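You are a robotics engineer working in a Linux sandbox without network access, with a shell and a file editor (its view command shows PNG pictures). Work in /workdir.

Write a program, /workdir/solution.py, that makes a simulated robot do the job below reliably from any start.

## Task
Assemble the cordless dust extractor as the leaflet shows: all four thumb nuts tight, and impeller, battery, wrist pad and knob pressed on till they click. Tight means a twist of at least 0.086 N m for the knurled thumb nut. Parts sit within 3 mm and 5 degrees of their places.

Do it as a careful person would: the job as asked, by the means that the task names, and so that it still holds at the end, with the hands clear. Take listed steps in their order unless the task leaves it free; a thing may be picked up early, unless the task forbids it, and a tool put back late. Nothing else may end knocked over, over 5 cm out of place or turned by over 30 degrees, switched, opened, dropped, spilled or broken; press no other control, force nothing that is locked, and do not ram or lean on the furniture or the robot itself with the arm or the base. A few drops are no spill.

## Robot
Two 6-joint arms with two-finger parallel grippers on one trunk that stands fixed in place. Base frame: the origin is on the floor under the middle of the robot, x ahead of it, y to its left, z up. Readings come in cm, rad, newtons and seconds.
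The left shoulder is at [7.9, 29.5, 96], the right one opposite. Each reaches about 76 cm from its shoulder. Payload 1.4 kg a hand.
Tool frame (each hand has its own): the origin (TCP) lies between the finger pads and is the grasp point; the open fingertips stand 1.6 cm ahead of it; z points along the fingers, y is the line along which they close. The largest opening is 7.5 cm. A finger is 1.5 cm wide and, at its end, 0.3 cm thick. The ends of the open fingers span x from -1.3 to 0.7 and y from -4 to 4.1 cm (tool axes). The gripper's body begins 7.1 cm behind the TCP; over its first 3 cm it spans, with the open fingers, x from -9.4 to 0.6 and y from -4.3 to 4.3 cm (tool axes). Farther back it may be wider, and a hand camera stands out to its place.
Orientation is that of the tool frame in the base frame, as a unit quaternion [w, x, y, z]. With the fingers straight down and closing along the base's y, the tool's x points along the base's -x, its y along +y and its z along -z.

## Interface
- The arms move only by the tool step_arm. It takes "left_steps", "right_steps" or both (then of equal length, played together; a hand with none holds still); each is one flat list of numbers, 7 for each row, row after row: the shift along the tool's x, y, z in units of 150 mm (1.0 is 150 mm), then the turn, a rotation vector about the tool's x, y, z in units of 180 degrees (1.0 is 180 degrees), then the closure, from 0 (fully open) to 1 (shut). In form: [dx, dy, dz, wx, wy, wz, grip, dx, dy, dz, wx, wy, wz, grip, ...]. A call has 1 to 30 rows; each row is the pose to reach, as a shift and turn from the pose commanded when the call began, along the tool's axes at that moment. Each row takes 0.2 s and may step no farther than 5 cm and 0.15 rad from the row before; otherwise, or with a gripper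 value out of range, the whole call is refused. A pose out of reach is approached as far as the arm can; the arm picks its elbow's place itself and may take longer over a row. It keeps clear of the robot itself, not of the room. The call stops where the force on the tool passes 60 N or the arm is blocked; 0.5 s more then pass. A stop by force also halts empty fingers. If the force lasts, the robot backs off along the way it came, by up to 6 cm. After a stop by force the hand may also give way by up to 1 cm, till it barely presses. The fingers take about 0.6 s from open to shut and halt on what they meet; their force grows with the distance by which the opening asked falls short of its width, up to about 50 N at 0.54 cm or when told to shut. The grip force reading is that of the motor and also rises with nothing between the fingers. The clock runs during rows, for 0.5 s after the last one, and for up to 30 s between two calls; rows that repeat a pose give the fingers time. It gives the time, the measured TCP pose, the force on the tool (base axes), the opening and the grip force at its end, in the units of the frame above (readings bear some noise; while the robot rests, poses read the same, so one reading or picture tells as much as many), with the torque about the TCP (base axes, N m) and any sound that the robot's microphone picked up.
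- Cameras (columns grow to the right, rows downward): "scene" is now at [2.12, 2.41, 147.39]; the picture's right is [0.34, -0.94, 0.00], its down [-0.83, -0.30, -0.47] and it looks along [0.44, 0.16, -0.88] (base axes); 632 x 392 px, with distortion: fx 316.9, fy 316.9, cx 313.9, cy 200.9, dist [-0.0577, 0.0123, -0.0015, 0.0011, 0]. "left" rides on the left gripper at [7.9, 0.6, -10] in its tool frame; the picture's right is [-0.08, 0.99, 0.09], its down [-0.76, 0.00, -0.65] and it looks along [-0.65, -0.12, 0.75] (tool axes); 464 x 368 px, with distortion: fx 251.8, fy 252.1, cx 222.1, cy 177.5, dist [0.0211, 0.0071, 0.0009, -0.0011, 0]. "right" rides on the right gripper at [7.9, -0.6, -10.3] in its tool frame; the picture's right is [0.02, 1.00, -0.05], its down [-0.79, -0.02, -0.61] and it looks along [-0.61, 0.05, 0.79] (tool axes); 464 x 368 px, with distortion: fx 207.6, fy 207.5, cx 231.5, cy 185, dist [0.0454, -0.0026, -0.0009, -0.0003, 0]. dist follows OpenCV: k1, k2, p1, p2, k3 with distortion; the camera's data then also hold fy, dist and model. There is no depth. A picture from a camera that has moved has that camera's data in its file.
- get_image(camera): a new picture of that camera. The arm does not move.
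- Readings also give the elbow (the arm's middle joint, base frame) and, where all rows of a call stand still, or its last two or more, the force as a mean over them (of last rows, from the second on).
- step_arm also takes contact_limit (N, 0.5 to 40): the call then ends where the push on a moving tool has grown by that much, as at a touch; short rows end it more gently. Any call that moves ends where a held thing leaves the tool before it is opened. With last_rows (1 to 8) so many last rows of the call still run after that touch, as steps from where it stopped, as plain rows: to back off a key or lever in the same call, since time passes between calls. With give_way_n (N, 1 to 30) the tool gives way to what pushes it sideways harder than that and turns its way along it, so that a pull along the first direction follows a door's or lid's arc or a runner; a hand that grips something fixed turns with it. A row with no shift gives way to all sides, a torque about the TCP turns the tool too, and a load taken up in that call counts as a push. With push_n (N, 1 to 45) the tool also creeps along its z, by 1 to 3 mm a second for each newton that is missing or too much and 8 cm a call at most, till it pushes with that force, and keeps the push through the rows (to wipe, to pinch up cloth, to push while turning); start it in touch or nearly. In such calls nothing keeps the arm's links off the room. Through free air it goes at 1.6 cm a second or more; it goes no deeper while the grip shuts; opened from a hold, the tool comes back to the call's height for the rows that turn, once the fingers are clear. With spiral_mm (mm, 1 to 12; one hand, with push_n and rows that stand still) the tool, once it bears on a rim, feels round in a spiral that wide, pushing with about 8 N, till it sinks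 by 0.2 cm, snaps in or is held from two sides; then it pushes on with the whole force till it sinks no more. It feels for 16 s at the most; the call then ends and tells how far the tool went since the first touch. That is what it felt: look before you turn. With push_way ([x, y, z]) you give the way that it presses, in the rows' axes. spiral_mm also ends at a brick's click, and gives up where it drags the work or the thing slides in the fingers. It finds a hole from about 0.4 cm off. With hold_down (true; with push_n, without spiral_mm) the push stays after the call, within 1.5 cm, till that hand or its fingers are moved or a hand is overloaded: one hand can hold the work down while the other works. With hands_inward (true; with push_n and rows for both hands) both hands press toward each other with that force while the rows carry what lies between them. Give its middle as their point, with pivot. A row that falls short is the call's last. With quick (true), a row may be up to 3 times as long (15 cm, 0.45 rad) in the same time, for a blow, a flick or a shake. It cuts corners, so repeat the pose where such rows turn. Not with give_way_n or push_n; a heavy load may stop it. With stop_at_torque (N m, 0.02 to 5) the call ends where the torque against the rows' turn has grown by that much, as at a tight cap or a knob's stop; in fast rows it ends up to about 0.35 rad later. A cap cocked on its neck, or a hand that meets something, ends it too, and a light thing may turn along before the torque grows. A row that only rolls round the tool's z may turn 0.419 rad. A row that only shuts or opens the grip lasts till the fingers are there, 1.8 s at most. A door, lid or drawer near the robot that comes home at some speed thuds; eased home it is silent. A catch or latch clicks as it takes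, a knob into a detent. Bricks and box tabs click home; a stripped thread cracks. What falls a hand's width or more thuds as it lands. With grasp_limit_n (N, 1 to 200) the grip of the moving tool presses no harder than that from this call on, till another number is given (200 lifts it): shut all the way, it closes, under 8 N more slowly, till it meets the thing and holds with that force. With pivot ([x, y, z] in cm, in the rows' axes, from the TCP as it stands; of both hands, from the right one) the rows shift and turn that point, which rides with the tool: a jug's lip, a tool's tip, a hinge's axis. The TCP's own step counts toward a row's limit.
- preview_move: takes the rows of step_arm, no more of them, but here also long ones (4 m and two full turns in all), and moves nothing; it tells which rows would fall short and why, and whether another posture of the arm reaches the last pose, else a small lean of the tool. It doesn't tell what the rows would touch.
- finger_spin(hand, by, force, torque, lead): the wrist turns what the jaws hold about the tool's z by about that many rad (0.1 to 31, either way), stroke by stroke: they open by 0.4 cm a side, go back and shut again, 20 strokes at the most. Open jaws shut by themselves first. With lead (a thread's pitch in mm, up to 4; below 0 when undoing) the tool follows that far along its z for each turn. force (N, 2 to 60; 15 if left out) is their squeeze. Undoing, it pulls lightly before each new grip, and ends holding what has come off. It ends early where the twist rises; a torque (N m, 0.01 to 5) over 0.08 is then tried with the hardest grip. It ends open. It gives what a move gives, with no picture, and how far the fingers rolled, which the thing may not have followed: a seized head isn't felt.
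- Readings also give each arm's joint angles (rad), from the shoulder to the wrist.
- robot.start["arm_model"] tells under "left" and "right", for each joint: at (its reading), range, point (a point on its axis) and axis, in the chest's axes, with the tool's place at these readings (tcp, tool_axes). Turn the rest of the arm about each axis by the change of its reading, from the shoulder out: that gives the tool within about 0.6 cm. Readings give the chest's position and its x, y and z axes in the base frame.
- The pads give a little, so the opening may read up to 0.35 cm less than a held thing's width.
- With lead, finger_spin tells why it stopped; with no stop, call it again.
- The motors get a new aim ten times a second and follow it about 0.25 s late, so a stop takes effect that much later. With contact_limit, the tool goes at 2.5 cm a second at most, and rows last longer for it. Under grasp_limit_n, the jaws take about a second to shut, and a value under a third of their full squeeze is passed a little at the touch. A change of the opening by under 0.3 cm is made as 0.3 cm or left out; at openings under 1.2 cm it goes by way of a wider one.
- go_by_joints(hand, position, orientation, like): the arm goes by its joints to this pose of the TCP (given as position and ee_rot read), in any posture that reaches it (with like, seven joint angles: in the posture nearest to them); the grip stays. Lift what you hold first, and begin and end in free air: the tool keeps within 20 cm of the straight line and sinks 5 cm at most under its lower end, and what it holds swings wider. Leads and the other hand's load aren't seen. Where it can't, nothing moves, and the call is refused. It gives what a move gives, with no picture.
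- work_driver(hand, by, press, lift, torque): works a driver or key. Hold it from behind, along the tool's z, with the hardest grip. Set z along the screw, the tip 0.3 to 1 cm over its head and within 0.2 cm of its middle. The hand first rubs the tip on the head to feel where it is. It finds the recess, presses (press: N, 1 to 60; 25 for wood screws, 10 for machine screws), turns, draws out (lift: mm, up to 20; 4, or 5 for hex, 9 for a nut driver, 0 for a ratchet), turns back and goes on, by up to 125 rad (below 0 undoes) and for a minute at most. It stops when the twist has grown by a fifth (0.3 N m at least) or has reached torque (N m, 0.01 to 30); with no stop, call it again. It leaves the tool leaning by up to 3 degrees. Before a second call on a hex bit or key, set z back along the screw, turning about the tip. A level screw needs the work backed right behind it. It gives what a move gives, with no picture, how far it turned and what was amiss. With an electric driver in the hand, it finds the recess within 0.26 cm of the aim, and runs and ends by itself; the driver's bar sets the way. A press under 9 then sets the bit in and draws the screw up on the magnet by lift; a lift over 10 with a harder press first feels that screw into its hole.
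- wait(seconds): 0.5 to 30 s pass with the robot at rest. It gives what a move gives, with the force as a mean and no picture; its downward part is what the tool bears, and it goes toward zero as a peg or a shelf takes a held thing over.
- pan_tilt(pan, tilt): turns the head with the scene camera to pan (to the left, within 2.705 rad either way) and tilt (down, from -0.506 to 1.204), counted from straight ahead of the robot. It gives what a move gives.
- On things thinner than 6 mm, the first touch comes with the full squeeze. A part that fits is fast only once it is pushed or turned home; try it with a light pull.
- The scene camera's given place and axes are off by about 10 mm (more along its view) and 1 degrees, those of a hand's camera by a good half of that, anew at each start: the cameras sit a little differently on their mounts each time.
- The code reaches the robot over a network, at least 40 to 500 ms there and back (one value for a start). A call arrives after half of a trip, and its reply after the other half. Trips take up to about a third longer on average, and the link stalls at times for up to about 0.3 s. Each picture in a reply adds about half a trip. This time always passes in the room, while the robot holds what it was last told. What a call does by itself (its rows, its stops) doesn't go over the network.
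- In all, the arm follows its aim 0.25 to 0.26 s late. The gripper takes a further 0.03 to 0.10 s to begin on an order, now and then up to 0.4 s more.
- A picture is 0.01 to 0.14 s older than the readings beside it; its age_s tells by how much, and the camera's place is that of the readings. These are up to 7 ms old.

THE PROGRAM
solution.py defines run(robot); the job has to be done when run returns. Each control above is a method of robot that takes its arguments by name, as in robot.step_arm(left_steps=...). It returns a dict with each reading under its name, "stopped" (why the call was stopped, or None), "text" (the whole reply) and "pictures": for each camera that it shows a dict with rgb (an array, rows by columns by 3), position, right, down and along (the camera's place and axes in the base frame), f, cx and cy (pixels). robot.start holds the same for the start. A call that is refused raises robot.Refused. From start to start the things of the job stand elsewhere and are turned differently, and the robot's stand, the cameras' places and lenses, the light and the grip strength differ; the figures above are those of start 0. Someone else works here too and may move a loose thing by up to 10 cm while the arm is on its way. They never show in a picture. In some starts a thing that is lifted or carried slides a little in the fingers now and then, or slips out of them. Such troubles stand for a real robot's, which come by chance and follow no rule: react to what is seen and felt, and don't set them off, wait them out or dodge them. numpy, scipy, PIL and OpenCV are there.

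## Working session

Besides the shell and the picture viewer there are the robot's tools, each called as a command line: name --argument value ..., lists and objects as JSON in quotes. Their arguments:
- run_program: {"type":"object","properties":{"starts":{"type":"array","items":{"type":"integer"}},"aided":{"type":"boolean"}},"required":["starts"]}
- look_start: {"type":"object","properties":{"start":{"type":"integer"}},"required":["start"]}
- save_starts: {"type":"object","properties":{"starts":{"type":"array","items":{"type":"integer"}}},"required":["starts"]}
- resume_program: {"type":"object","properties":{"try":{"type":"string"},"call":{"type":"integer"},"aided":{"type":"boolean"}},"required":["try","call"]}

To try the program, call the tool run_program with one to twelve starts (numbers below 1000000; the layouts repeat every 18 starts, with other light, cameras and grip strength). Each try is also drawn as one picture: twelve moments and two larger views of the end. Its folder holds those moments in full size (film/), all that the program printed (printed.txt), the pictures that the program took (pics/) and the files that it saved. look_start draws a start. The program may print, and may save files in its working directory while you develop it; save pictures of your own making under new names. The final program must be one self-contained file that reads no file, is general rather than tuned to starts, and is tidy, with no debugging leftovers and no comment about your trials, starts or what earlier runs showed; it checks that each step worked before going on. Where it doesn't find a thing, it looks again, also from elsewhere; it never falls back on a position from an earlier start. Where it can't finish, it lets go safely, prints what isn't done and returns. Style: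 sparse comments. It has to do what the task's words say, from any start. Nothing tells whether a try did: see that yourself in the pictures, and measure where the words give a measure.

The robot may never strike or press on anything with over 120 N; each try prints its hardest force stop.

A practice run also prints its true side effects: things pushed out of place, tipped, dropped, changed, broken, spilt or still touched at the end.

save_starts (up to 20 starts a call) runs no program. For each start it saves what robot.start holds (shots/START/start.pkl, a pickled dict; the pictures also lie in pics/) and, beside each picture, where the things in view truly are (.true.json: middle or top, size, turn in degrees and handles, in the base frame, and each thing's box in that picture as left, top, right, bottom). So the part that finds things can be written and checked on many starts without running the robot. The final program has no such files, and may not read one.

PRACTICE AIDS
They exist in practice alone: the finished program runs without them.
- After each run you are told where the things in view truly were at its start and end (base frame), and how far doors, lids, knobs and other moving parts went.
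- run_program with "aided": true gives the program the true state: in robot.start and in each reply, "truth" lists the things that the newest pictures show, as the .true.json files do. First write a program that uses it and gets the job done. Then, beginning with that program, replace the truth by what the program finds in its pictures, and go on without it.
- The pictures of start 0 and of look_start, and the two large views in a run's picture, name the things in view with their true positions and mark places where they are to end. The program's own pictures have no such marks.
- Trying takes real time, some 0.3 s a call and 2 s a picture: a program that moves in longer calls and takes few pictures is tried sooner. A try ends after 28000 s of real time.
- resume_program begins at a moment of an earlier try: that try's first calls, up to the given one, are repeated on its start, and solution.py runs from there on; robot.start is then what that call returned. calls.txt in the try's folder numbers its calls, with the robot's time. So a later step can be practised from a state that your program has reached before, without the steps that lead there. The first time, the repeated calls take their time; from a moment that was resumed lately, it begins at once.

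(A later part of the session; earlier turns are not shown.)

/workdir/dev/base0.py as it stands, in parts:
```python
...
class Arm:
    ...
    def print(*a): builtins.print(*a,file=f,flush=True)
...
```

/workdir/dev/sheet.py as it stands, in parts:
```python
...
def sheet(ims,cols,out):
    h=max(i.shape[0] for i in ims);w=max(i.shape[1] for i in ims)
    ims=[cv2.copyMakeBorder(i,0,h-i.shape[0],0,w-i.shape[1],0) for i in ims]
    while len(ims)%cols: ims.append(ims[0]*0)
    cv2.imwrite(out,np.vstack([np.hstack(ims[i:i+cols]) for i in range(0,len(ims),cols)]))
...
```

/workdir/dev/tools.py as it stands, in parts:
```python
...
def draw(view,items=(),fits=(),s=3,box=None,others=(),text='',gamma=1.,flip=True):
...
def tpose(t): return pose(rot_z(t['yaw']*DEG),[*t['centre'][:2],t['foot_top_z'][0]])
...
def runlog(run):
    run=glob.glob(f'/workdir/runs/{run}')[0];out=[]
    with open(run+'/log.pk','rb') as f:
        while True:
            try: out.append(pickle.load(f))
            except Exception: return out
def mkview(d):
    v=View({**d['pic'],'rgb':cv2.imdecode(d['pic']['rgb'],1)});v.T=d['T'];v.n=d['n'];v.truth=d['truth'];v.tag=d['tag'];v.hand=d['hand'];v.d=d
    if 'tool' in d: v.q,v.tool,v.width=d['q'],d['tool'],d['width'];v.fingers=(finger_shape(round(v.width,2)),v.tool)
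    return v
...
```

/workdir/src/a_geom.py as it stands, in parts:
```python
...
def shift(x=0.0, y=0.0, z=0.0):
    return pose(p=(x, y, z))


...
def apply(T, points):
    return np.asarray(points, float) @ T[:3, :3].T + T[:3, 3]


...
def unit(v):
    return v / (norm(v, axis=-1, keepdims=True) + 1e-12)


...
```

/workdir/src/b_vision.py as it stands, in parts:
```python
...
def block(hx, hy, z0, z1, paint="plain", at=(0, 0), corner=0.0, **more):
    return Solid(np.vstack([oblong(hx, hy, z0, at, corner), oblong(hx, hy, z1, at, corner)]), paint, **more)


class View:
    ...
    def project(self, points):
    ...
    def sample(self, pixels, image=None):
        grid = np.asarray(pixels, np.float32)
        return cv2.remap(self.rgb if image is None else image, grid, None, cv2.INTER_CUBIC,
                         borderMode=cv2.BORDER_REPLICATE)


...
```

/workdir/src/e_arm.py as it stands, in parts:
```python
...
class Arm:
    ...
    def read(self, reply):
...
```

View /workdir/v/a.png

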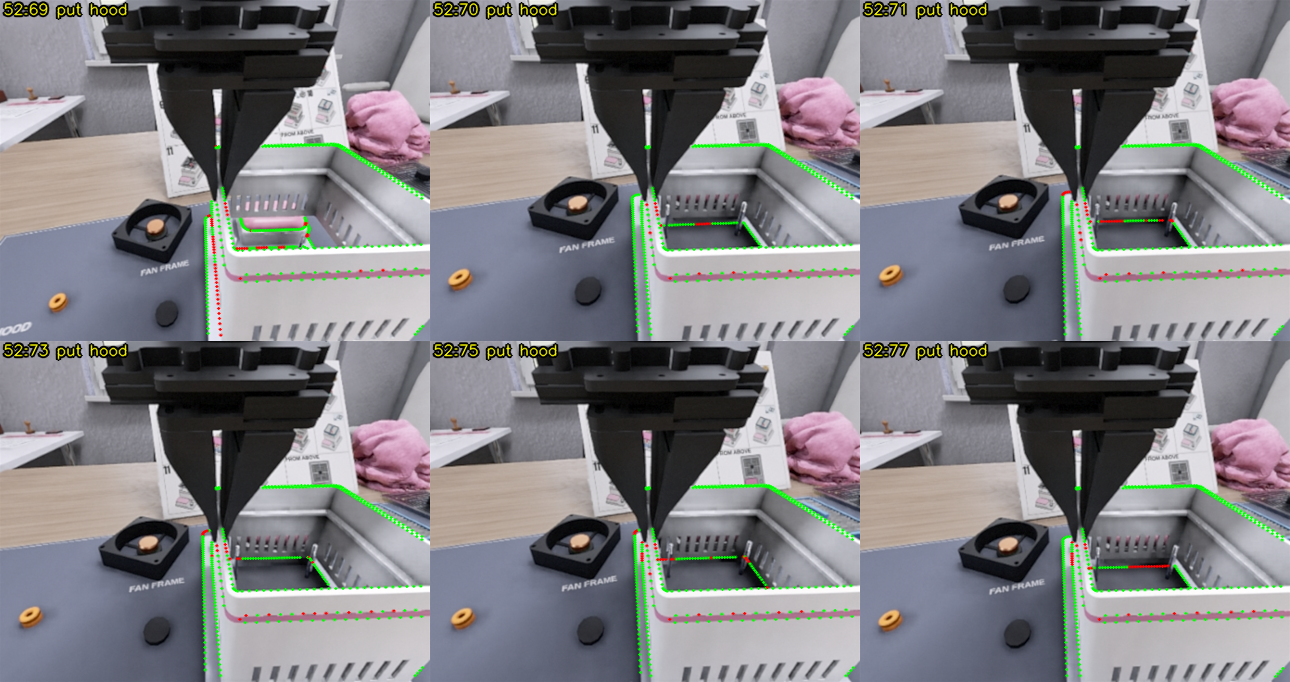

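```bash
cd /workdir && W=150 dev/lg 023_start48 86 161 . | grep -vE "stock|rest" | cut -c1-130 | head -60; dev/multi 023 40:51,53,55 48:22,23,27 size=430 cols=3; cat src/d_kin.py | sed -n 1,75p
```

```text
 87.0 small damper 0.72 1.0 (36.48 35.73 77.13 | 0 0 y0.1) True
 87.0 small damper 0.67 0.97 (28.66 22.92 77.13 | 0 0.0 y-0.1) True
 87.0 small damper 0.67 0.96 (28.43 40.13 77.13 | 0 0.0 y0.1) True
 87.0 small damper 0.64 0.96 (23.31 11.52 76.23 | 0 0 y0.1) True
 87.0 small nut 0.58 0.91 (34.06 -24.59 77.13 | 0 0 y-0.1) True
 87.0 small knob 0.55 0.92 (22.86 -12.81 76.23 | 0 -0.1 y-0.1) True
 87.0 small nut 0.49 0.91 (26.98 0.92 77.13 | 0 -0.1 y0.2) True
 87.0 small nut 0.49 0.89 (22.86 -18.74 76.23 | 0 -0.1 y0.1) True
 87.0 small nut 0.45 0.91 (25.59 -9.32 77.13 | 0 -0.1 y-0.0) True
 87.0 CHECKPOINT s10 call 47
 87.0 STEP 10 battery real 122
 87.0 plan 12.67 1.64
 87.0 PICK battery left (22.88 30.40 76.70 | -10.4 1.7 y92.5) pitch 9.85 2
 87.0 travel left (22.86 30.48 81.77 | -9.5 -2.5 y27.1) short 0 ends 4.94 1.23
 104.3 loose 21 battery (0.9, 171, '[-4.7 2.0 -1.0 | 2.3 11.0 1.1]')
 104.3 line_up [40.4 4.9 0 | 2.8 -3.3 1.2] height 3.42 elbow 2.43
 108.6 trim [-0.5 0.3 0 | 0.1 0.5 -0.0] [ 0.02 24.28 -0. 1.18 2.25 0.49]
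 108.6 loose 22 battery (0.76, 144, '[3.4 -0.6 -1.1 | -1.2 -5.6 -0.5]')
 108.6 line_up [3.8 0.1 0 | -1.0 -5.7 -0.6] height 0.47 elbow 2.3
 112.9 trim [0.6 0.2 0 | 0.1 0.1 0.2] [-0.48 28.61 -0. -1.58 1.54 3.96]
 112.9 loose 23 battery (0.87, 165, '[-3.4 0.8 4.0 | 2.0 6.8 1.0]')
 112.9 line_up [-2.2 0.5 0 | 1.1 6.3 0.4] height 0.31 elbow 2.38
 117.2 trim [-1.3 0.1 0 | -0.1 0.2 -0.1] [-0.25 28.66 0. 3.39 0.12 -2.03]
 118.9 trim [2.2 0.3 0 | 0 -0.8 -0.1] [-0.24 29.13 0. -5.75 0.06 -2.02]
 120.6 trim [-0.6 0.1 0 | -0.1 0 -0.1] [-0.25 28.77 0. 1.47 0.1 -2.02]
 120.6 loose 24 battery (0.81, 154, '[1.0 -0.6 0.6 | -1.3 -4.7 -0.2]')
 120.6 line_up [-0.9 -0.3 0 | -1.4 -4.5 -0.3] height 0.37 elbow 2.28
 124.6 trim [1.2 0 0 | 0 0 0.2] [-0.23 26.56 -0. -3.22 -0.34 2.75]
 126.4 trim [-1.4 0.1 0 | 0 0.8 0.1] [-0.19 24.24 -0. 3.86 1.36 2.47]
 128.1 trim [1.2 0.3 0 | 0.1 0.2 0.1] [-0.19 24.61 -0. -3.35 1.31 2.48]
 129.8 trim [-0.1 0.2 0 | 0.1 0.5 0.1] [-0.19 24.44 -0. 0.19 1.34 2.47]
 129.8 loose 25 battery (0.88, 167, '[-2.5 0.8 2.1 | 1.8 5.7 0.6]')
 129.8 line_up [0.3 0.7 0 | 1.3 4.9 0.1] height 0.41 elbow 2.37
 134.1 trim [-0.8 -0.1 0 | -0.2 0.3 0.0] [-0.53 28.55 -0. 2.06 -0.69 -0.81]
 134.1 loose 26 battery (0.79, 151, '[1.9 -0.4 -0.3 | -1.0 -5.2 0.0]')
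 134.1 line_up [0.9 -0.3 0 | -1.1 -5.1 0.0] height 0.45 elbow 2.29
 138.1 trim [0.4 0.7 0 | 0.1 0.1 -0.1] [-0.34 30.45 -0. -1.12 3.04 -0.7 ]
 138.1 loose 27 battery (0.74, 141, '[2.0 2.0 -5.3 | 4.2 -2.5 1.3]')
 138.1 line_up [9.2 2.5 0 | 4.5 -4.4 1.3] height 1.02 elbow 2.37
 142.1 trim [2.6 0.8 0 | 0.6 -0.9 0.1] [ 0.75 34.51 0. -7.17 5.29 2.84]
 143.8 trim [2.5 0.5 0 | 0.5 -0.9 0.1] [ 0.8 34.55 0. -7.03 3.66 2.95]
 145.8 trim [1.9 0.5 0 | 0.4 -0.7 0.1] [ 0.8 34.46 0. -5.39 3.67 2.95]
 147.5 trim [1.9 0.5 0 | 0.4 -0.7 0.1] [ 0.8 34.46 0. -5.39 3.67 2.95]
 149.2 trim [1.9 0.5 0 | 0.4 -0.7 0.1] [ 0.8 34.45 0. -5.33 3.67 2.95]
 150.9 trim [1.8 0.5 0 | 0.4 -0.7 0.1] [ 0.8 34.61 0. -5.12 3.67 2.95]
 152.6 loose 28 battery (0.73, 138, '[3.3 -3.4 -2.1 | 0.2 -1.5 -0.0]')
 152.6 TROUBLE the battery needs another hold
 157.7 travel left (25.91 47.94 97.65 | 4.7 3.2 y34.4) short 0 ends 2.4 10.95
 160.2 plan inf 1.64
 160.2 TROUBLE the battery cannot be got at
 160.2 plan inf 1.64
 160.2 TROUBLE the battery cannot be got at
 160.2 plan inf 1.64
 160.2 TROUBLE the battery cannot be got at
 160.2 FAILED 10 the battery cannot be got at 
# ---------------------------------------------------------------- kinematics

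JOINT_LOW = np.array([-2.583, -1.536, 0.36, -1.536, 0.035, -2.059])
JOINT_HIGH = np.array([3.019, 2.059, 3.054, 1.536, 3.107, 2.059])
JOINT_SQUARE = np.array([0, 0, 1, 1, 1, 0]) * np.pi / 2
LINKS = np.array([[2, 0, 0], [0, 0, 26.4], [24.5, 0, 6], [0, 0, -7.4], [0, 0, 0], [-4.4, 0, -16.63]])
FINGERS_DOWN = np.diag([-1.0, 1.0, -1.0])


def shoulder(side):
    return np.array([6.0, 30.0 * side, 96.0])


def heading(side, point):
    return np.arctan2(*(point - shoulder(side))[1::-1])


def chain(side, q):
    """The tool's pose, and a point on and the direction of each joint's axis. side is 1 for the left arm."""
    own_axes = np.array([[0, 0, -side], [0, 1, 0], [0, 1, 0], [0, 1, 0], [side, 0, 0], [0, 0, side]], float)
    R, p, points, axes = np.eye(3), shoulder(side), [], []
    for axis, angle, link in zip(own_axes, q - JOINT_SQUARE, LINKS):
        points.append(p)
        axes.append(R @ axis)
        R = R @ rot(axis * angle)
        p = p + R @ link
    return pose(R @ FINGERS_DOWN, p), np.array(points), np.array(axes)


def forward(side, q):
    return chain(side, q)[0]


def jacobian(side, q, point=None):
    T, points, axes = chain(side, q)
    return np.c_[np.cross(axes, (T[:3, 3] if point is None else point) - points), axes].T


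def inverse(side, T, margin=0.0):
    """Joint angles for a tool pose, or None where a joint would come within margin of its end."""
    M = T[:3, :3] @ FINGERS_DOWN
    wrist = T[:3, 3] - M @ LINKS[5] - shoulder(side)
    swing = np.arctan2(wrist[1], wrist[0])
    M = rot_z(-swing) @ M
    pitch, sway, roll = np.arctan2(M[0, 2], M[2, 2]), -np.arcsin(np.clip(M[1, 2], -1, 1)), np.arctan2(M[1, 0], M[1, 1])
    out = np.hypot(*wrist[:2]) - LINKS[0, 0] - LINKS[3, 2] * np.sin(pitch)
    up = wrist[2] - LINKS[3, 2] * np.cos(pitch)
    upper, fore = norm(LINKS[1]), norm(LINKS[2])
    bend = (out * out + up * up - upper ** 2 - fore ** 2) / (2 * upper * fore)
    if abs(bend) > 1:
        return None
    bend = np.arccos(bend)
    lift = np.arctan2(out, up) - np.arctan2(fore * np.sin(bend), upper + fore * np.cos(bend))
    elbow = bend + np.arctan2(LINKS[2, 2], LINKS[2, 0])
    q = np.array([-side * swing, lift, elbow, pitch - lift - elbow + np.pi, side * sway + np.pi / 2, side * roll])
    return q if (q > JOINT_LOW + margin).all() and (q < JOINT_HIGH - margin).all() else None


def read_joints(hand, side, reply):
    """The joint angles of a reply, made finer by its tool pose."""
    q = np.delete(np.asarray(reply[hand + "_joint angles"], float), 2)
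    told = pose(from_quaternion(reply[hand + "_ee_rot"]), reply[hand + "_position"])
    weight = np.repeat([1 / 0.012, 1 / 0.0007], 3)
    A = np.vstack([jacobian(side, q) * weight[:, None], np.eye(6) / 0.00033])
    return q + np.linalg.lstsq(A, np.r_[gap(told, forward(side, q)) * weight, np.zeros(6)], rcond=None)[0]


class Calibration:
    """How an arm truly stands for its readings: its mount, joint zeros, sag, and the camera's mount."""

    USUAL = np.r_[0, 0, 0, 0, -0.01, 0, np.zeros(6), 0, 0.0012, 0.0005, 0.008, 0.015, 0.005, np.zeros(6)]
    SPREAD = np.r_[1.3, 1.3, 1.3, 0.007, 0.009, 0.015, 0.015, 0.02, 0.015, 0.04, 0.035, 0.04,
                   1e-4, 0.001, 0.001, 0.004, 0.01, 0.005, [0.6] * 3, [0.008] * 3]
    UNSTEADY = np.array([1.5, 0.9, 0.8, 1.5, 1.8, 1.8]) * 1e-3
```

View /workdir/v/a.png

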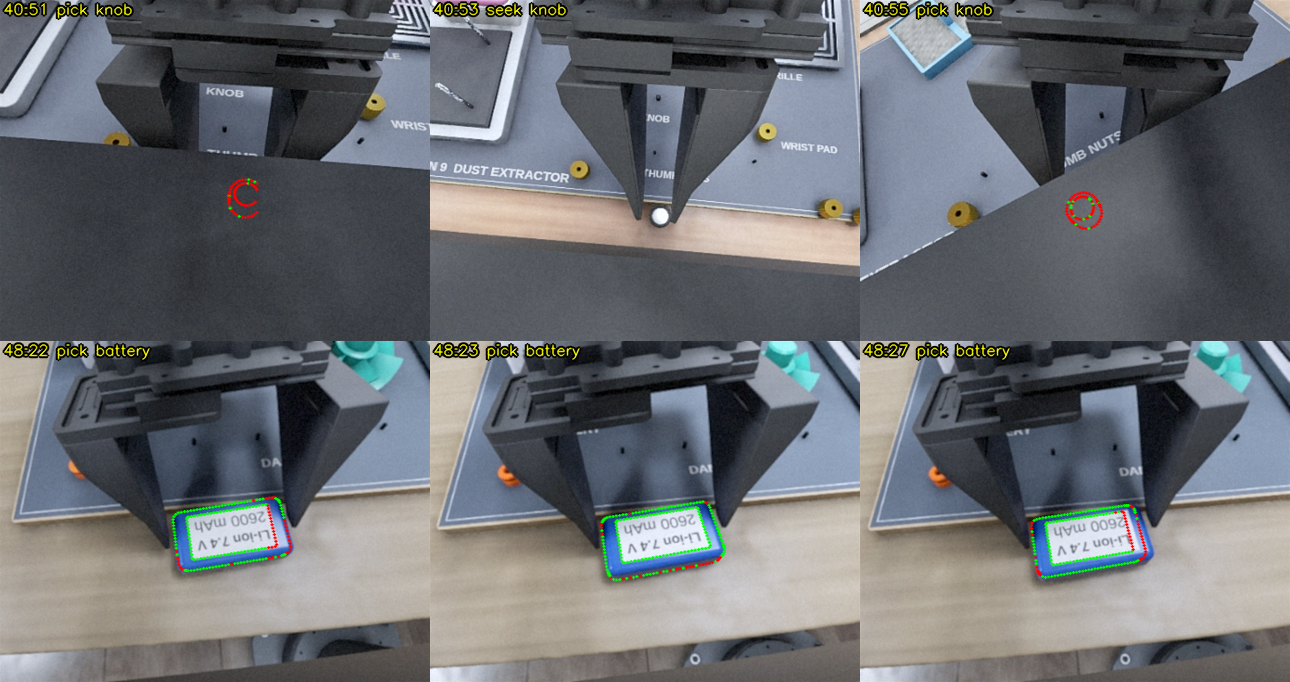

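```bash
cd /workdir && sed -n 41,70p dev/tools.py; cat > /tmp/sh.py <<'E'
exec(open('/workdir/dev/tools.py').read())
L=runlog('023_start40'); V={d['n']:d for d in L if d['kind']=='view'}
ims=[]
for n in (51,53,54,55,57,58):
    d=V[n]; v=mkview(d); print(n,d['hand'],'cam',v.T[:3,3],'given',v.given[:3,3],'x',d['x'][:3],'tool',d['tool'][:3,3])
    items=[([block(15,58,79,85.4,'dark',step=1)],np.eye(4)),([block(14.7,58,79,84,'dark',step=1)],shift(*d['x'][:3]))]
    ims.append(draw(v,items,s=.93,text=str(n),gamma=.7))
    # edge between dark and table along image columns
    g=cv2.GaussianBlur(v.rgb.astype(np.float32).mean(2),(0,0),1)
    for c in (40,420):
        col=g[:,c]; k=np.argmax(np.diff(col)>6)
        print('  col',c,'row',k)
sheet(ims,3,'/workdir/v/a.png')
E
python3 /tmp/sh.py
```

```text
from scipy.spatial import cKDTree
def tune(make,P,free,obs,prior,iters=4,reaches=(3,2),bias=True,verbose=True):
    """obs: list of [view,T,others]; make(P)->shape"""
    P=dict(P)
    for it in range(iters):
        S=make(P);Sk=[make({**P,k:P[k]+.02}) for k in free];n=len(free)+1
        H=np.zeros((n,n));g=np.zeros(n);ss=[]
        for o in obs:
            v,T,oth=o[:3];f=Fit(v,S,T,prior,oth,reaches,mean=o[3] if len(o)>3 else None)
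            if f.count<10: continue
            o[1]=T=f.T;at=v.project(apply(T,f.points));nn=f.normal;W=apply(T,f.points)
            sl=(((v.project(W+1e-3*np.eye(3)[:,None])-at)*nn).sum(2)/1e-3).T;J=np.c_[sl,np.cross(W-T[:3,3],sl)]
            w=f.trust/(1+(f.miss/(.35*reaches[-1]))**2)**2;D=[]
            for s in Sk:
                p2,n2,_=outline(v,s,T,oth);a2=v.project(apply(T,p2))
                d,i=cKDTree(np.c_[a2,n2*12]).query(np.c_[at,nn*12]);D.append(((a2[i]-at)*nn).sum(1));w=w*(d<3.5)*(abs(D[-1])<.8)*((nn*n2[i]).sum(1)>.999)
            D=np.array([x/.02 for x in D]+[np.ones(len(at))]).T
            A=J.T@(J*w[:,None])+prior*.3;B=J.T@(D*w[:,None]);C=D.T@(D*w[:,None])
            H+=C-B.T@np.linalg.solve(A,B);g+=D.T@(w*f.miss)-B.T@np.linalg.solve(A,J.T@(w*f.miss));ss.append((np.median(abs(f.miss)),f.share))
        H+=np.eye(n)*20;H[-1,-1]+=0 if bias else 1e9
        d=np.linalg.solve(H+np.diag(np.diag(H))*1e-4,g);d[:-1]=np.clip(d[:-1],-.2,.2)
        for k,x in zip(free,d): P[k]+=x
        if verbose: print(it,np.mean(ss,0),'bias',d[-1].round(3),{k:round(float(P[k]),3) for k in free} if it==iters-1 else np.abs(d[:-1]).max().round(3))
    return P
def calset(run):
    L=load(f'/workdir/runs/{run}/log.pkl');out=[]
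    for i in range(len(L)):
        if L[i][0] in('cal','finger'):
            h,qc,r=L[i-1][1];side=1 if h=='left' else -1
            out.append(dict(tag=L[i][0],h=h,side=side,qc=qc,q=read_joints(h,side,r),w=r[h+'_grip_width'],pic=L[i][1]['pictures'][h]))
51 right cam [ 14.88 -16.27  89.15] given [ 14.   -18.3   90.46] x [ 0.08  0.98 -0.74] tool [ 19.47 -16.03  77.15]
  col 40 row 186
  col 420 row 215
53 right cam [ 18.89 -16.51  98.12] given [ 18.17 -18.4   99.72] x [ 0.08  0.98 -0.74] tool [ 20.37 -16.24  85.36]
  col 40 row 82
  col 420 row 114
54 right cam [ 26.65 -30.78  93.73] given [ 27.18 -32.32  94.56] x [ 0.08  0.98 -0.74] tool [ 22.95 -21.5   85.66]
  col 40 row 221
  col 420 row 218
55 right cam [ 14.91 -17.23  89.71] given [ 13.54 -18.76  90.66] x [ 0.08  0.98 -0.74] tool [ 19.35 -16.79  77.66]
  col 40 row 283
  col 420 row 85
57 right cam [ 19.07 -16.53  98.33] given [ 18.32 -18.42  99.89] x [ 0.08  0.98 -0.74] tool [ 20.61 -16.29  85.58]
  col 40 row 81
  col 420 row 107
58 right cam [ 26.47 -31.03  93.77] given [ 26.98 -32.58  94.56] x [ 0.08  0.98 -0.74] tool [ 22.86 -21.76  85.64]
  col 40 row 224
  col 420 row 216
```

View /workdir/v/a.png

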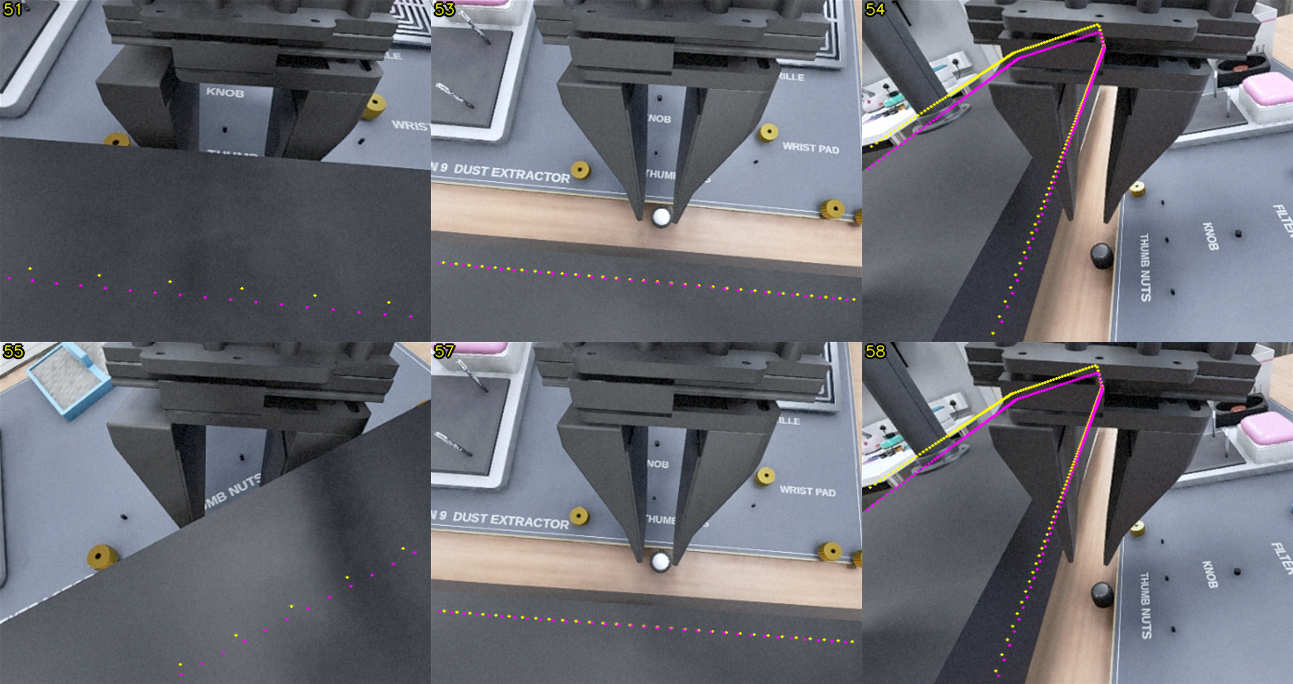

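```bash
cd /workdir && grep -n "def " src/b_vision.py | head -40; cat > /tmp/sh2.py <<'E'
exec(open('/workdir/dev/tools.py').read())
L=runlog('023_start40'); V={d['n']:d for d in L if d['kind']=='view'}
def ray(n,px,py):
    v=mkview(V[n]); H,W=v.rgb.shape[:2]
    p=np.array([(int(W*.93)-1-px)/.93,(int(H*.93)-1-py)/.93])
    from scipy.optimize import least_squares
    r=least_squares(lambda a:v.project(apply(v.T,[a[0],a[1],10]))-p,[0,0]).x
    return v.T[:3,3],v.T[:3,:3]@[r[0],r[1],10]
def meet(obs):
    A=[];b=[]
    for o in obs:
        c,d=ray(*o); nn=unit(np.array([d[2],-d[0]])); A.append(nn); b.append(nn@c[[0,2]]); print(o,c[[0,2]],'slope dx/dz',d[0]/d[2])
    x=np.linalg.lstsq(np.array(A),np.array(b),rcond=None)[0]; print(x,np.array(A)@x-b)
meet([(51,0,139),(51,430,169),(55,0,478-342),(55,430,255-342+0),(54,1032-862,157),(54,935-862,340)][:3]+[(54,1032-862,157),(54,935-862,340)])
meet([(54,1068-862,205),(54,1025-862,340),(53,1,231),(53,429,266)])
E
python3 /tmp/sh2.py
```

```text
17:    def __init__(self, corners, paint="plain", marking=False, keep=None, step=0.2):
39:    def moved(self, T):
45:    def hit(self, eye, rays):
58:def ring(radius, z, at=(0, 0), n=32):
63:def oblong(hx, hy, z, at=(0, 0), corner=0.0):
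70:def turned(profile, paint, n=32, **more):
74:def rounded(profile, paint, **more):
78:def spot(radius, z, paint, at=(0, 0), n=16, **more):
82:def patch(hx, hy, z, paint, at=(0, 0), corner=0.0, **more):
86:def drum(radius, z0, z1, paint="plain", at=(0, 0), n=32, **more):
90:def block(hx, hy, z0, z1, paint="plain", at=(0, 0), corner=0.0, **more):
97:    def __init__(self, picture):
108:    def project(self, points):
119:    def rays(self, pixels):
124:    def on_level(self, pixels, z):
128:    def inside(self, pixels, margin=3):
131:    def sample(self, pixels, image=None):
137:def first_hit(eye, rays, bodies):
150:def outline(view, shape, T, others=()):
181:def edge_strength(view, at, normal, paint, steps):
192:def find_edges(view, at, normal, paint, reach):
206:    def __init__(self, view, shape, T, prior, others=(), reaches=(8, 5, 3, 2), mean=None):
230:def slopes(view, paint, blur):
239:def match(view, shape, T, others, radius, blur=1.5, peaks=3):
264:def merit(fit):
268:def search(view, shape, guesses, prior, others=(), radius=30, tries=3, reaches=(7, 4, 3, 2), blur=1.5):
275:def refine(view, shape, fit, prior, others=(), mean=None):
(51, 0, 139) [14.88 89.15] slope dx/dz -0.5795515078326058
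(51, 430, 169) [14.88 89.15] slope dx/dz -0.6027029246158913
(55, 0, 136) [14.91 89.71] slope dx/dz -1.3732644527680795
(54, 170, 157) [26.65 93.73] slope dx/dz 1.0965647371055784
(54, 73, 340) [26.65 93.73] slope dx/dz 1.0817202052748962
[17.66 85.89] [-0.77 -0.7   1.47  0.26  0.34]
(54, 206, 205) [26.65 93.73] slope dx/dz 0.5949872961929832
(54, 163, 340) [26.65 93.73] slope dx/dz 0.6223724806002423
(53, 1, 231) [18.89 98.12] slope dx/dz 0.09017684866447791
(53, 429, 266) [18.89 98.12] slope dx/dz 0.08350917020764555
[17.16 78.15] [ 0.19 -0.18 -0.07  0.06]
```

```bash
cd /workdir && cat > /tmp/sh3.py <<'E'
exec(open('/workdir/dev/tools.py').read())
for d in sorted(glob.glob('/workdir/runs/02[23]_start*')):
    L=runlog(d.split('/')[-1]); S=[e for e in L if e['kind']=='view' and e['hand']=='scene'][0]; v=mkview(S)
    xs=np.arange(10,22,.05); out=[]
    for y in (-15,0,15):
        g=np.array([v.sample(v.project(np.c_[xs,xs*0+y+dy,xs*0+85.8])) for dy in (-3,-1,1,3)]).mean((0,2)); dg=np.convolve(g,[1]*6+[-1]*6,'same'); dg[:8]=dg[-8:]=0
        k=np.argmax(dg>min(.5*dg.max(),45)); k+=np.argmax(dg[k:k+8]); out.append(xs[k])
    X=[e for e in L if e['kind']=='view' and e['hand']!='scene']
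    c=[t for t in S['truth'] if 'chassis' in t['name']][0]
    F=[e for e in L if e['kind']=='fit' and e['name']=='chassis'][0]
    print(d[-7:],np.array(out),'cam',v.T[:3,3],'mine-true',F['T'][:3,3]-tpose(c)[:3,3],[[e for e in X if e['hand']==h][-1]['x'][:3].round(1) for h in('left','right')])
E
python3 /tmp/sh3.py | cut -c1-200 | sed 's/array//g; s/  */ /g'
```

```text
Traceback (most recent call last):
  File "/tmp/sh3.py", line 6, in <module>
    g=np.array([v.sample(v.project(np.c_[xs,xs*0+y+dy,xs*0+85.8])) for dy in (-3,-1,1,3)]).mean((0,2)); dg=np.convolve(g,[1]*6+[-1]*6,'same'); dg[:8]=dg[-8:]=0
                ~~~~~~~~^^^^^^^^^^^^^^^^^^^^^^^^^^^^^^^^^^^^^^^^^^
  File "/workdir/src/b_vision.py", line 133, in sample
    return cv2.remap(self.rgb if image is None else image, grid, None, cv2.INTER_CUBIC,
           ~~~~~~~~~^^^^^^^^^^^^^^^^^^^^^^^^^^^^^^^^^^^^^^^^^^^^^^^^^^^^^^^^^^^^^^^^^^^
cv2.error: OpenCV(4.12.0) /io/opencv/modules/imgproc/src/imgwarp.cpp:1821: error: (-215:Assertion failed) ((map1.type() == CV_32FC2 || map1.type() == CV_16SC2) && map2.empty()) || (map1.type() == CV_32FC1 && map2.type() == CV_32FC1) in function 'remap'
```

```bash
cd /workdir && sed -i 's/xs\*0+85.8\]))/xs*0+85.8])[None])[0]/' /tmp/sh3.py && python3 /tmp/sh3.py | cut -c1-220 | sed 's/array//g; s/  */ /g'
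```

```text
start36 [11.55 11.6 21.55] cam [ 2.4 0.01 147.28] mine-true [0.38 0.86 0.97] [([-0.2, 1.1, 0.6]), ([0.6, 1.4, 0.3])]
start39 [11.05 21.55 21.55] cam [ 2.39 -0.01 147.26] mine-true [ 0.66 -0.49 -0.79] [([-0.3, 0.3, -0.8]), ([ 2. , 0.2, -1.8])]
start41 [18.2 18.1 18.4] cam [ 2.39 -0.02 147.26] mine-true [1.78 1.62 0.29] [([0.4, 0.7, 0.3]), ([2.5, 1.3, 0.3])]
start42 [21. 20.2 19.2] cam [ 2.4 -0. 147.27] mine-true [ 0.1 -0.43 -1.05] [([ 0.6, 0.4, -1.1]), ([ 0.8, 0.5, -1.3])]
start43 [21.45 10.9 11.05] cam [ 2.39 0.01 147.26] mine-true [ 0.76 0.12 -1.57] [([ 0.9, 0.1, -1.4]), ([ 1.7, 0.2, -2. ])]
start44 [16.9 19. 21. ] cam [ 2.4 -0.01 147.27] mine-true [ 0.25 -0.86 -1.55] [([ 1. , -0.4, -1.7]), ([-0.6, -0.7, -1.6])]
start46 [11.5 10.4 12.2] cam [ 2.41 0.02 147.28] mine-true [ 1.05 1.05 -0.75] [([ 1.3, 0.3, -1.2]), ([ 1.6, 1. , -0.7])]
start48 [16.7 16.65 16.6 ] cam [ 2.41 0.01 147.28] mine-true [ 0.04 -0.34 1.71] [([ 0.6, -0.7, 1.4]), ([-0.7, -0.1, 1.7])]
start50 [19.75 20.6 21.05] cam [ 2.41 0.01 147.28] mine-true [ 1.29 -0.68 -1.62] [([-0.7, -0.2, -0.6]), ([ 0.5, -0.1, -1.7])]
start52 [10.5 21.5 20.15] cam [ 2.4 -0.01 147.27] mine-true [-0.9 0. 1.77] [([-0.5, -0. , 1.4]), ([-0.8, -0.3, 1.6])]
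start36 [14.5 11.5 21.55] cam [ 2.39 -0. 147.27] mine-true [0.36 0.91 0.97] [([-0.3, 1. , 0.7]), ([0.5, 1.5, 0.3])]
start37 [20.85 21.55 21.55] cam [ 2.39 -0. 147.27] mine-true [ 1.2 1.39 -0.16] [([ 0.8, 0.7, -0.4]), ([ 1.7, 1.8, -0.5])]
start39 [15.9 10.65 21.55] cam [ 2.41 -0.01 147.27] mine-true [ 0.66 -0.65 -0.79] [([-0.3, 0.1, -1.1]), ([ 1.8, 0.1, -1.6])]
start40 [17.1 17.15 17.15] cam [ 2.4 0.01 147.27] mine-true [ 1.05 1.14 -0.73] [([ 2.4, 0.8, -0.8]), ([ 0.1, 1. , -0.7])]
start45 [17.25 17.2 17.15] cam [ 2.41 -0. 147.28] mine-true [ 1.12 0.74 -0.74] [([-0.1, 0.2, -0.9]), ([ 1.2, 0.6, -0.6])]
start46 [11.4 10.85 11.4 ] cam [ 2.4 0.02 147.27] mine-true [ 1.03 1.01 -0.76] [([ 1.3, 0.3, -1.1]), ([ 1.6, 0.9, -0.7])]
start48 [16.75 16.65 16.6 ] cam [ 2.39 0.01 147.27] mine-true [ 0.08 -0.28 1.76] [([ 0.7, -0.5, 1.6]), ([-0.7, -0. , 1.4])]
start52 [15.15 21.5 20.15] cam [ 2.41 -0. 147.27] mine-true [-0.94 0.05 1.79] [([-0.6, 0.1, 1.5]), ([-0.7, -0.3, 1.5])]
```

```bash
cd /workdir && cat dev/dry.py dev/dryall; sed -n 95,290p src/b_vision.py
```

```text
exec(open('/workdir/dev/tools.py').read())
OUT=[]
def say(*a):
    if a[0]=='PICK': OUT.append('%s%d%s'%(a[2][0].upper(),round(a[5]),'*'*int(a[6])+'^'*(sys._getframe(1).f_locals['hold'].lift>0))); CUR[0]=sys._getframe(1).f_locals['hold']
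    elif a[0]=='DRAG': OUT[-1]='drag(%.0f y%.0f)'%(float(a[3][1:6]),float(a[3].split('y')[1][:-1]))
    elif a[0]=='PECK' and sys._getframe(1).f_locals['arm'].q[2]<.8: OUT.append('e%.2f'%sys._getframe(1).f_locals['arm'].q[2])
    elif a[0]=='  dipped' and sys._getframe(1).f_locals['arm'].q[2]<.7: OUT.append('pe%.2f'%sys._getframe(1).f_locals['arm'].q[2])
    elif a[0]=='plan' and 7<a[1]<1e9: OUT.append('s%.0f'%a[1])
    elif a[0]=='SET DOWN': OUT.append('>down')
    elif a[0]=='STAND UP': OUT.append('standup(%.0f)'%a[1])
    elif a[0]=='RAKE': OUT.append('rake%s'%(a[1:],))
    elif a[0]=='TIGHTEN': OUT.append('t%s%d:%.1f'%(a[1][0].upper(),a[2],a[3]))
    elif a[0]=='TROUBLE': OUT.append('!!'+str(a[1]))
    elif a[0]=='travel' and a[4]>.8: OUT.append('short%.1f'%a[4])
def follow(s,path,opening=None,extra=0):
    s.q=s.motor=s.aim=np.array(path[-1]); s.twist=.4 if NOW[0] and NOW[0].turned>41 else .06; s.reply={s.hand+'_grasp_force':0,s.hand+'_wrist_force':0}
    if opening is not None: s.width=s.opening=opening
def grip(s,opening,squeeze=200): s.opening=opening; s.width=opening or CUR[0].width
def dip(s,goal,point,force=0):
    q=s.q.copy(); q[1]-=s.height(goal,point)/s.jacobian(point)[2,1]; follow(s,[q]); s.sounds.append('snap')
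Arm.follow=follow; Arm.grip=grip; Arm.dip=dip; Arm.play=Arm.ease=lambda *a,**k:None
def trim(s,goal,point,tol): d=s.landing(goal,point)[1]; d[1]=0; follow(s,[s.q+d])
Arm.trim=trim
CUR=[None]; NOW=[None]
class Dry(Job):
    def look(s,arm): return type('V',(),dict(tool=arm.tool))
    def sight_base(s,*a,**k): pass
    sight_loose=sight_held=take_stock=sight_base
    def sits(s,*a): return True
    def tighten(s,nut): NOW[0]=nut; CUR[0]=NUT.holds[0]; Job.tighten(s,nut); NOW[0]=None
    def lose(s,t,p):
        tilt=round(tilt_of(t.T)/(np.pi/2))*np.pi/2; t.T=shift(*t.middle[:2],s.level)@tipped(t.kind,tilt,np.arctan2(t.T[1,2],t.T[0,2]))
def world(n,rng):
    H=Dry(Fake(n)); B,tr=load('/workdir/dev/layouts.pkl')[n]; H.board=Thing(BOARD,B)
    for t in tr:
        for nm,k in NAMES.items():
            if nm in t['name']:
                T=tpose(t)
                if k.small and t['tilt']>15: T=shift(*T[:2,3],tpose(truth_of('chassis',tr)[0])[2,3]-.9)@tipped(k,t['tilt']*DEG,yaw_of(B)+np.pi)
                H.things.append(Thing(k,T))
    H.chassis=[t for t in H.things if t.kind is CHASSIS][0]; H.chassis.seat=np.eye(4); H.board.T[2,3]=H.chassis.T[2,3]-.9
    for t in H.things:
        if not t.kind.small and t is not H.chassis and t.T[2,3]<H.level-.3: t.T=resting(t.kind,t.T,t.T[:3,3]+50*UP,H.board.T,.1)[-1]
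    for nm,T in load('/workdir/dev/extras.pkl').get(n,[]):
        if nm=='knob' and not H.loose(KNOB): H.things.append(Thing(KNOB,H.board.T@T))
    for a in H.arms: follow(a,[a.cal.joints(H.rest(a.side))])
    return H
if __name__=='__main__':
  for n in map(int,sys.argv[1:]):
    H=world(n%18,np.random.default_rng(n)); DEV['patience']=0; line=[]; t0=time.time()
    for st in STEPS:
        OUT.clear(); CUR[0]=st.kind
        if not H.loose(st.kind): line.append(st.kind.name[-4:]+' -'); continue
        H.missing=lambda k:False
        try: H.do(st)
        except Trouble as e:
            for a in H.arms:
                if a.held: a.held.grip=None; a.held=None
            t=H.loose(st.kind)[0]; t.seat=st.seat; t.T=H.chassis.T@st.seat
        line.append(st.kind.name[-4:]+' '+' '.join(OUT))
    print(n,'(%.0f %.0f y%.0f)'%(*H.chassis.T[:2,3],yaw_of(H.chassis.T)/DEG),'%.0fs'%(time.time()-t0),'|'.join(line).replace('mper ','').replace(' nut ','').replace('cannot be got at','NOGET').replace('the ','').replace('thumb',''),flush=True)
#!/bin/bash
cd /workdir; export OMP_NUM_THREADS=1 OPENBLAS_NUM_THREADS=1; echo ${@:-$(seq 0 16)} | tr ' ' '\n' | xargs -P2 -n1 python3 dev/dry.py 2>&1 | sort -n
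    """A picture with its lens; T is the pose of the camera in the frame that things are given in."""

    def __init__(self, picture):
        self.rgb = np.asarray(picture["rgb"], np.float32)
        self.focal = np.array([picture["f"], picture.get("fy", picture["f"])])
        self.middle = np.array([picture["cx"], picture["cy"]])
        self.dist = np.asarray(picture.get("dist", np.zeros(5)), float)
        u, _, vt = np.linalg.svd(np.c_[picture["right"], picture["down"], picture["along"]])
        self.given = pose(u @ vt, picture["position"])
        self.T = self.given
        self.slopes, self.fingers = {}, ([], np.eye(4))
        self.size = np.array(self.rgb.shape[1::-1])

    def project(self, points):
        c = (np.asarray(points, float) - self.T[:3, 3]) @ self.T[:3, :3]
        depth = np.maximum(c[..., 2], 1e-3)
        x, y = np.clip(c[..., 0] / depth, -2, 2), np.clip(c[..., 1] / depth, -2, 2)
        k1, k2, p1, p2, k3 = self.dist
        r2 = np.minimum(x * x + y * y, 2.6)
        k = 1 + r2 * (k1 + r2 * (k2 + r2 * k3))
        bent = np.stack([x * k + 2 * p1 * x * y + p2 * (r2 + 2 * x * x),
                         y * k + p1 * (r2 + 2 * y * y) + 2 * p2 * x * y], -1)
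        return bent * self.focal + self.middle

    def rays(self, pixels):
        flat = ((np.asarray(pixels, float) - self.middle) / self.focal).reshape(-1, 1, 2)
        xy = cv2.undistortPoints(flat, np.eye(3), self.dist)[:, 0]
        return unit(np.c_[xy, np.ones(len(xy))]) @ self.T[:3, :3].T

    def on_level(self, pixels, z):
        rays = self.rays(pixels)
        return self.T[:3, 3] + rays * ((z - self.T[2, 3]) / np.minimum(rays[:, 2:], -1e-3))

    def inside(self, pixels, margin=3):
        return ((pixels > margin) & (pixels < self.size - 1 - margin)).all(-1)

    def sample(self, pixels, image=None):
        grid = np.asarray(pixels, np.float32)
        return cv2.remap(self.rgb if image is None else image, grid, None, cv2.INTER_CUBIC,
                         borderMode=cv2.BORDER_REPLICATE)


def first_hit(eye, rays, bodies):
    """Distance to, and paint of, the nearest solid of bodies (pairs of shape and pose) on each ray."""
    reach, paint = np.full(len(rays), np.inf), np.full(len(rays), -1)
    for shape, T in bodies:
        local_eye, local_rays = (eye - T[:3, 3]) @ T[:3, :3], rays @ T[:3, :3]
        for solid in shape:
            if not solid.marking:
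                t = solid.hit(local_eye, local_rays)
                paint[t < reach] = solid.paint
                reach = np.minimum(reach, t)
    return reach, paint


def outline(view, shape, T, others=()):
    """The visible outline of a shape: its own points, their outward pixel normals and their paints."""
    eye = apply(inv(T), view.T[:3, 3])
    rows = []
    for solid in shape:
        p, along, one, other = solid.edges.transpose(1, 0, 2)
        sight = p - eye
        rim = (one * sight).sum(1) * (other * sight).sum(1) < 0
        out = unit(np.cross(along[rim], sight[rim]))
        out *= np.sign((out * (p[rim] - solid.centre)).sum(1))[:, None]
        rows.append(np.c_[p[rim], along[rim], out, np.tile([solid.paint, solid.marking], (rim.sum(), 1))])
    rows = np.vstack(rows)
    rows = rows[view.inside(view.project(apply(T, rows[:, :3])), 5)]
    p, along, out, paint, marking = rows[:, :3], rows[:, 3:6], rows[:, 6:9], rows[:, 9].astype(int), rows[:, 10] > 0
    depth = norm(p - eye, axis=1)
    pixel = (depth / view.focal[0])[:, None]
    seen = np.ones(len(p), bool)
    glaring = [solid for solid in shape if solid.paint == MIRROR]
    for offset, bodies in ((2.0, [(shape, T), *others]), (0.1, [(shape, T)]), (-2.0, [(glaring, T), *others])):
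        reach, behind = first_hit(view.T[:3, 3], unit(p + offset * pixel * out - eye) @ T[:3, :3].T, bodies)
        seen &= reach > depth - 0.1 - 3 * abs(offset) * pixel[:, 0]
        if offset > 0:
            seen &= (behind != paint) | marking
    p, along, out = p[seen], along[seen], out[seen]
    at = view.project(apply(T, p))
    tangent = unit(view.project(apply(T, p + 0.01 * along)) - at)
    normal = tangent[:, ::-1] * [1, -1]
    normal *= np.sign((normal * (view.project(apply(T, p + 0.01 * out)) - at)).sum(1))[:, None]
    return p, normal, paint[seen]


def edge_strength(view, at, normal, paint, steps):
    """How much each step along each normal looks like the edge of that paint (grey levels a pixel)."""
    line = at[:, None] + normal[:, None] * np.r_[steps[0] - 0.5, steps, steps[-1] + 0.5][:, None]
    side = (normal[:, ::-1] * [0.8, -0.8])[:, None]
    colour = (view.sample(line - side) + view.sample(line) + view.sample(line + side)) / 3
    fall = colour[:, :-2] - colour[:, 2:]
    strength = np.einsum("nsc,nc->ns", fall, PAINT_MIX[paint])
    strength[paint == MIRROR] = norm(fall[paint == MIRROR], axis=2) / 2
    return strength


def find_edges(view, at, normal, paint, reach):
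    steps = np.arange(-reach - 1, reach + 1.01, 0.5)
    strength = edge_strength(view, at, normal, paint, steps)
    a, b, c = strength[:, :-2], strength[:, 1:-1], strength[:, 2:]
    merit = np.sqrt(np.maximum(b, 0)) * (b >= a) * (b > c) * np.exp(-0.5 * (steps[1:-1] / reach) ** 2)
    n, k = np.arange(len(at)), merit.argmax(1)
    a, b, c = a[n, k], b[n, k], c[n, k]
    offset = steps[k + 1] + 0.25 * np.clip((a - c) / np.minimum(a - 2 * b + c, -1e-6), -1, 1)
    return offset, np.clip((b - 2) / 8, 0, 1) * (merit[n, k] > 0)


class Fit:
    """A shape's pose T from its outline in a view. info weighs it; share is the part of the outline found."""

    def __init__(self, view, shape, T, prior, others=(), reaches=(8, 5, 3, 2), mean=None):
        mean = T if mean is None else mean
        self.T, self.info, self.share, self.count, self.eye = T, np.zeros((6, 6)), 0.0, 0, view.T[:3, 3]
        for reach in reaches:
            p, normal, paint = outline(view, shape, T, others)
            if len(p) < 8:
                return
            at = view.project(apply(T, p))
            offset, trust = find_edges(view, at, normal, paint, reach)
            goal = (at * normal).sum(1) + offset
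            for width in (1.0, 0.5, 0.3, 0.25):
                world = apply(T, p)
                now = (view.project(world) * normal).sum(1)
                slope = (((view.project(world + 1e-3 * np.eye(3)[:, None]) * normal).sum(2) - now) / 1e-3).T
                J = np.c_[slope, np.cross(world - T[:3, 3], slope)]
                miss = goal - now
                weight = trust / (1 + (miss / (width * reach)) ** 2) ** 2 / (0.3 * reach) ** 2
                info = J.T @ (J * weight[:, None])
                T = nudge(T, np.linalg.solve(info + prior, J.T @ (weight * miss) + prior @ gap(mean, T)))
        found = (abs(miss) < 0.9) & (trust > 0.2)
        self.T, self.info, self.share, self.count = T, info, found.mean(), found.sum()
        self.points, self.normal, self.miss, self.trust = p, normal, miss, trust  #dev


def slopes(view, paint, blur):
    """Picture of the direction in which a paint fades, as complex numbers of length up to 1."""
    if (paint, blur) not in view.slopes:
        level = cv2.GaussianBlur(view.rgb @ PAINT_MIX[paint].astype(np.float32), (0, 0), blur)
        g = -(cv2.Sobel(level, -1, 1, 0) + 1j * cv2.Sobel(level, -1, 0, 1)) / 8
        view.slopes[paint, blur] = np.pad(g / (abs(g) + 4 / blur), 100)
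    return view.slopes[paint, blur]


def match(view, shape, T, others, radius, blur=1.5, peaks=3):
    """Slides the outline over the picture by up to radius pixels; gives the best (score, pose) pairs."""
    p, normal, paint = outline(view, shape, T, others)
    if len(p) < 8:
        return []
    pick = np.linspace(0, len(p) - 1, min(len(p), 140)).astype(int)
    at = view.project(apply(T, p[pick])).round().astype(int) + 100
    r = int(min(radius, 99))
    score = np.zeros((2 * r + 1, 2 * r + 1), np.float32)
    for (u, v), n, k in zip(at, normal[pick], paint[pick]):
        g = slopes(view, 0 if k == MIRROR else k, blur)[v - r:v + r + 1, u - r:u + r + 1]
        agree = g.real * np.float32(n[0]) + g.imag * np.float32(n[1])
        score += agree * (agree if k == MIRROR else np.maximum(agree, 0))
    score /= len(pick)
    middle = apply(T, p.mean(0))
    pixel, distance = view.project(middle), norm(middle - view.T[:3, 3])
    found = []
    for _ in range(peaks):
        v, u = np.unravel_index(score.argmax(), score.shape)
        moved = view.T[:3, 3] + view.rays(pixel + [u - r, v - r])[0] * distance
        found.append((float(score[v, u]), shift(*(moved - middle)) @ T))
        score[max(v - 4, 0):v + 5, max(u - 4, 0):u + 5] = 0
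    return found


def merit(fit):
    return fit.share * fit.count ** 0.3


def search(view, shape, guesses, prior, others=(), radius=30, tries=3, reaches=(7, 4, 3, 2), blur=1.5):
    """The best fit of a shape near any of the guessed poses, or None."""
    found = sorted((m for T in guesses for m in match(view, shape, T, others, radius, blur)), key=lambda m: -m[0])
    fits = [Fit(view, shape, T, prior, others, reaches) for _, T in found[:tries]]
    return max(fits, key=merit, default=None)


def refine(view, shape, fit, prior, others=(), mean=None):
    """Shakes a fit out of a wrong set of edges, by trying it shifted, nearer, farther, turned and tilted."""
    mean = fit.T if mean is None else mean
    ray = unit(fit.T[:3, 3] - fit.eye)
    across = unit(np.cross(ray, UP))
    ahead, still = np.cross(UP, across), np.zeros(3)
    shakes = [(0.4 * ahead, still), (0.8 * ahead, still), (0.6 * across, still), (0.7 * ray, still),
              (still, 0.05 * across), (0.5 * ray, 0.04 * across), (0.5 * ray, -0.04 * across), (still, 0.07 * UP)]
    while fit.share < 0.9:
        best = max((Fit(view, shape, nudge(fit.T, way * np.hstack(shake)), prior, others, (5, 3, 2, 2), mean)
                    for shake in shakes for way in (1, -1)), key=merit)
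        if merit(best) <= 1.02 * merit(fit):
            break
        fit = best
    return fit
```

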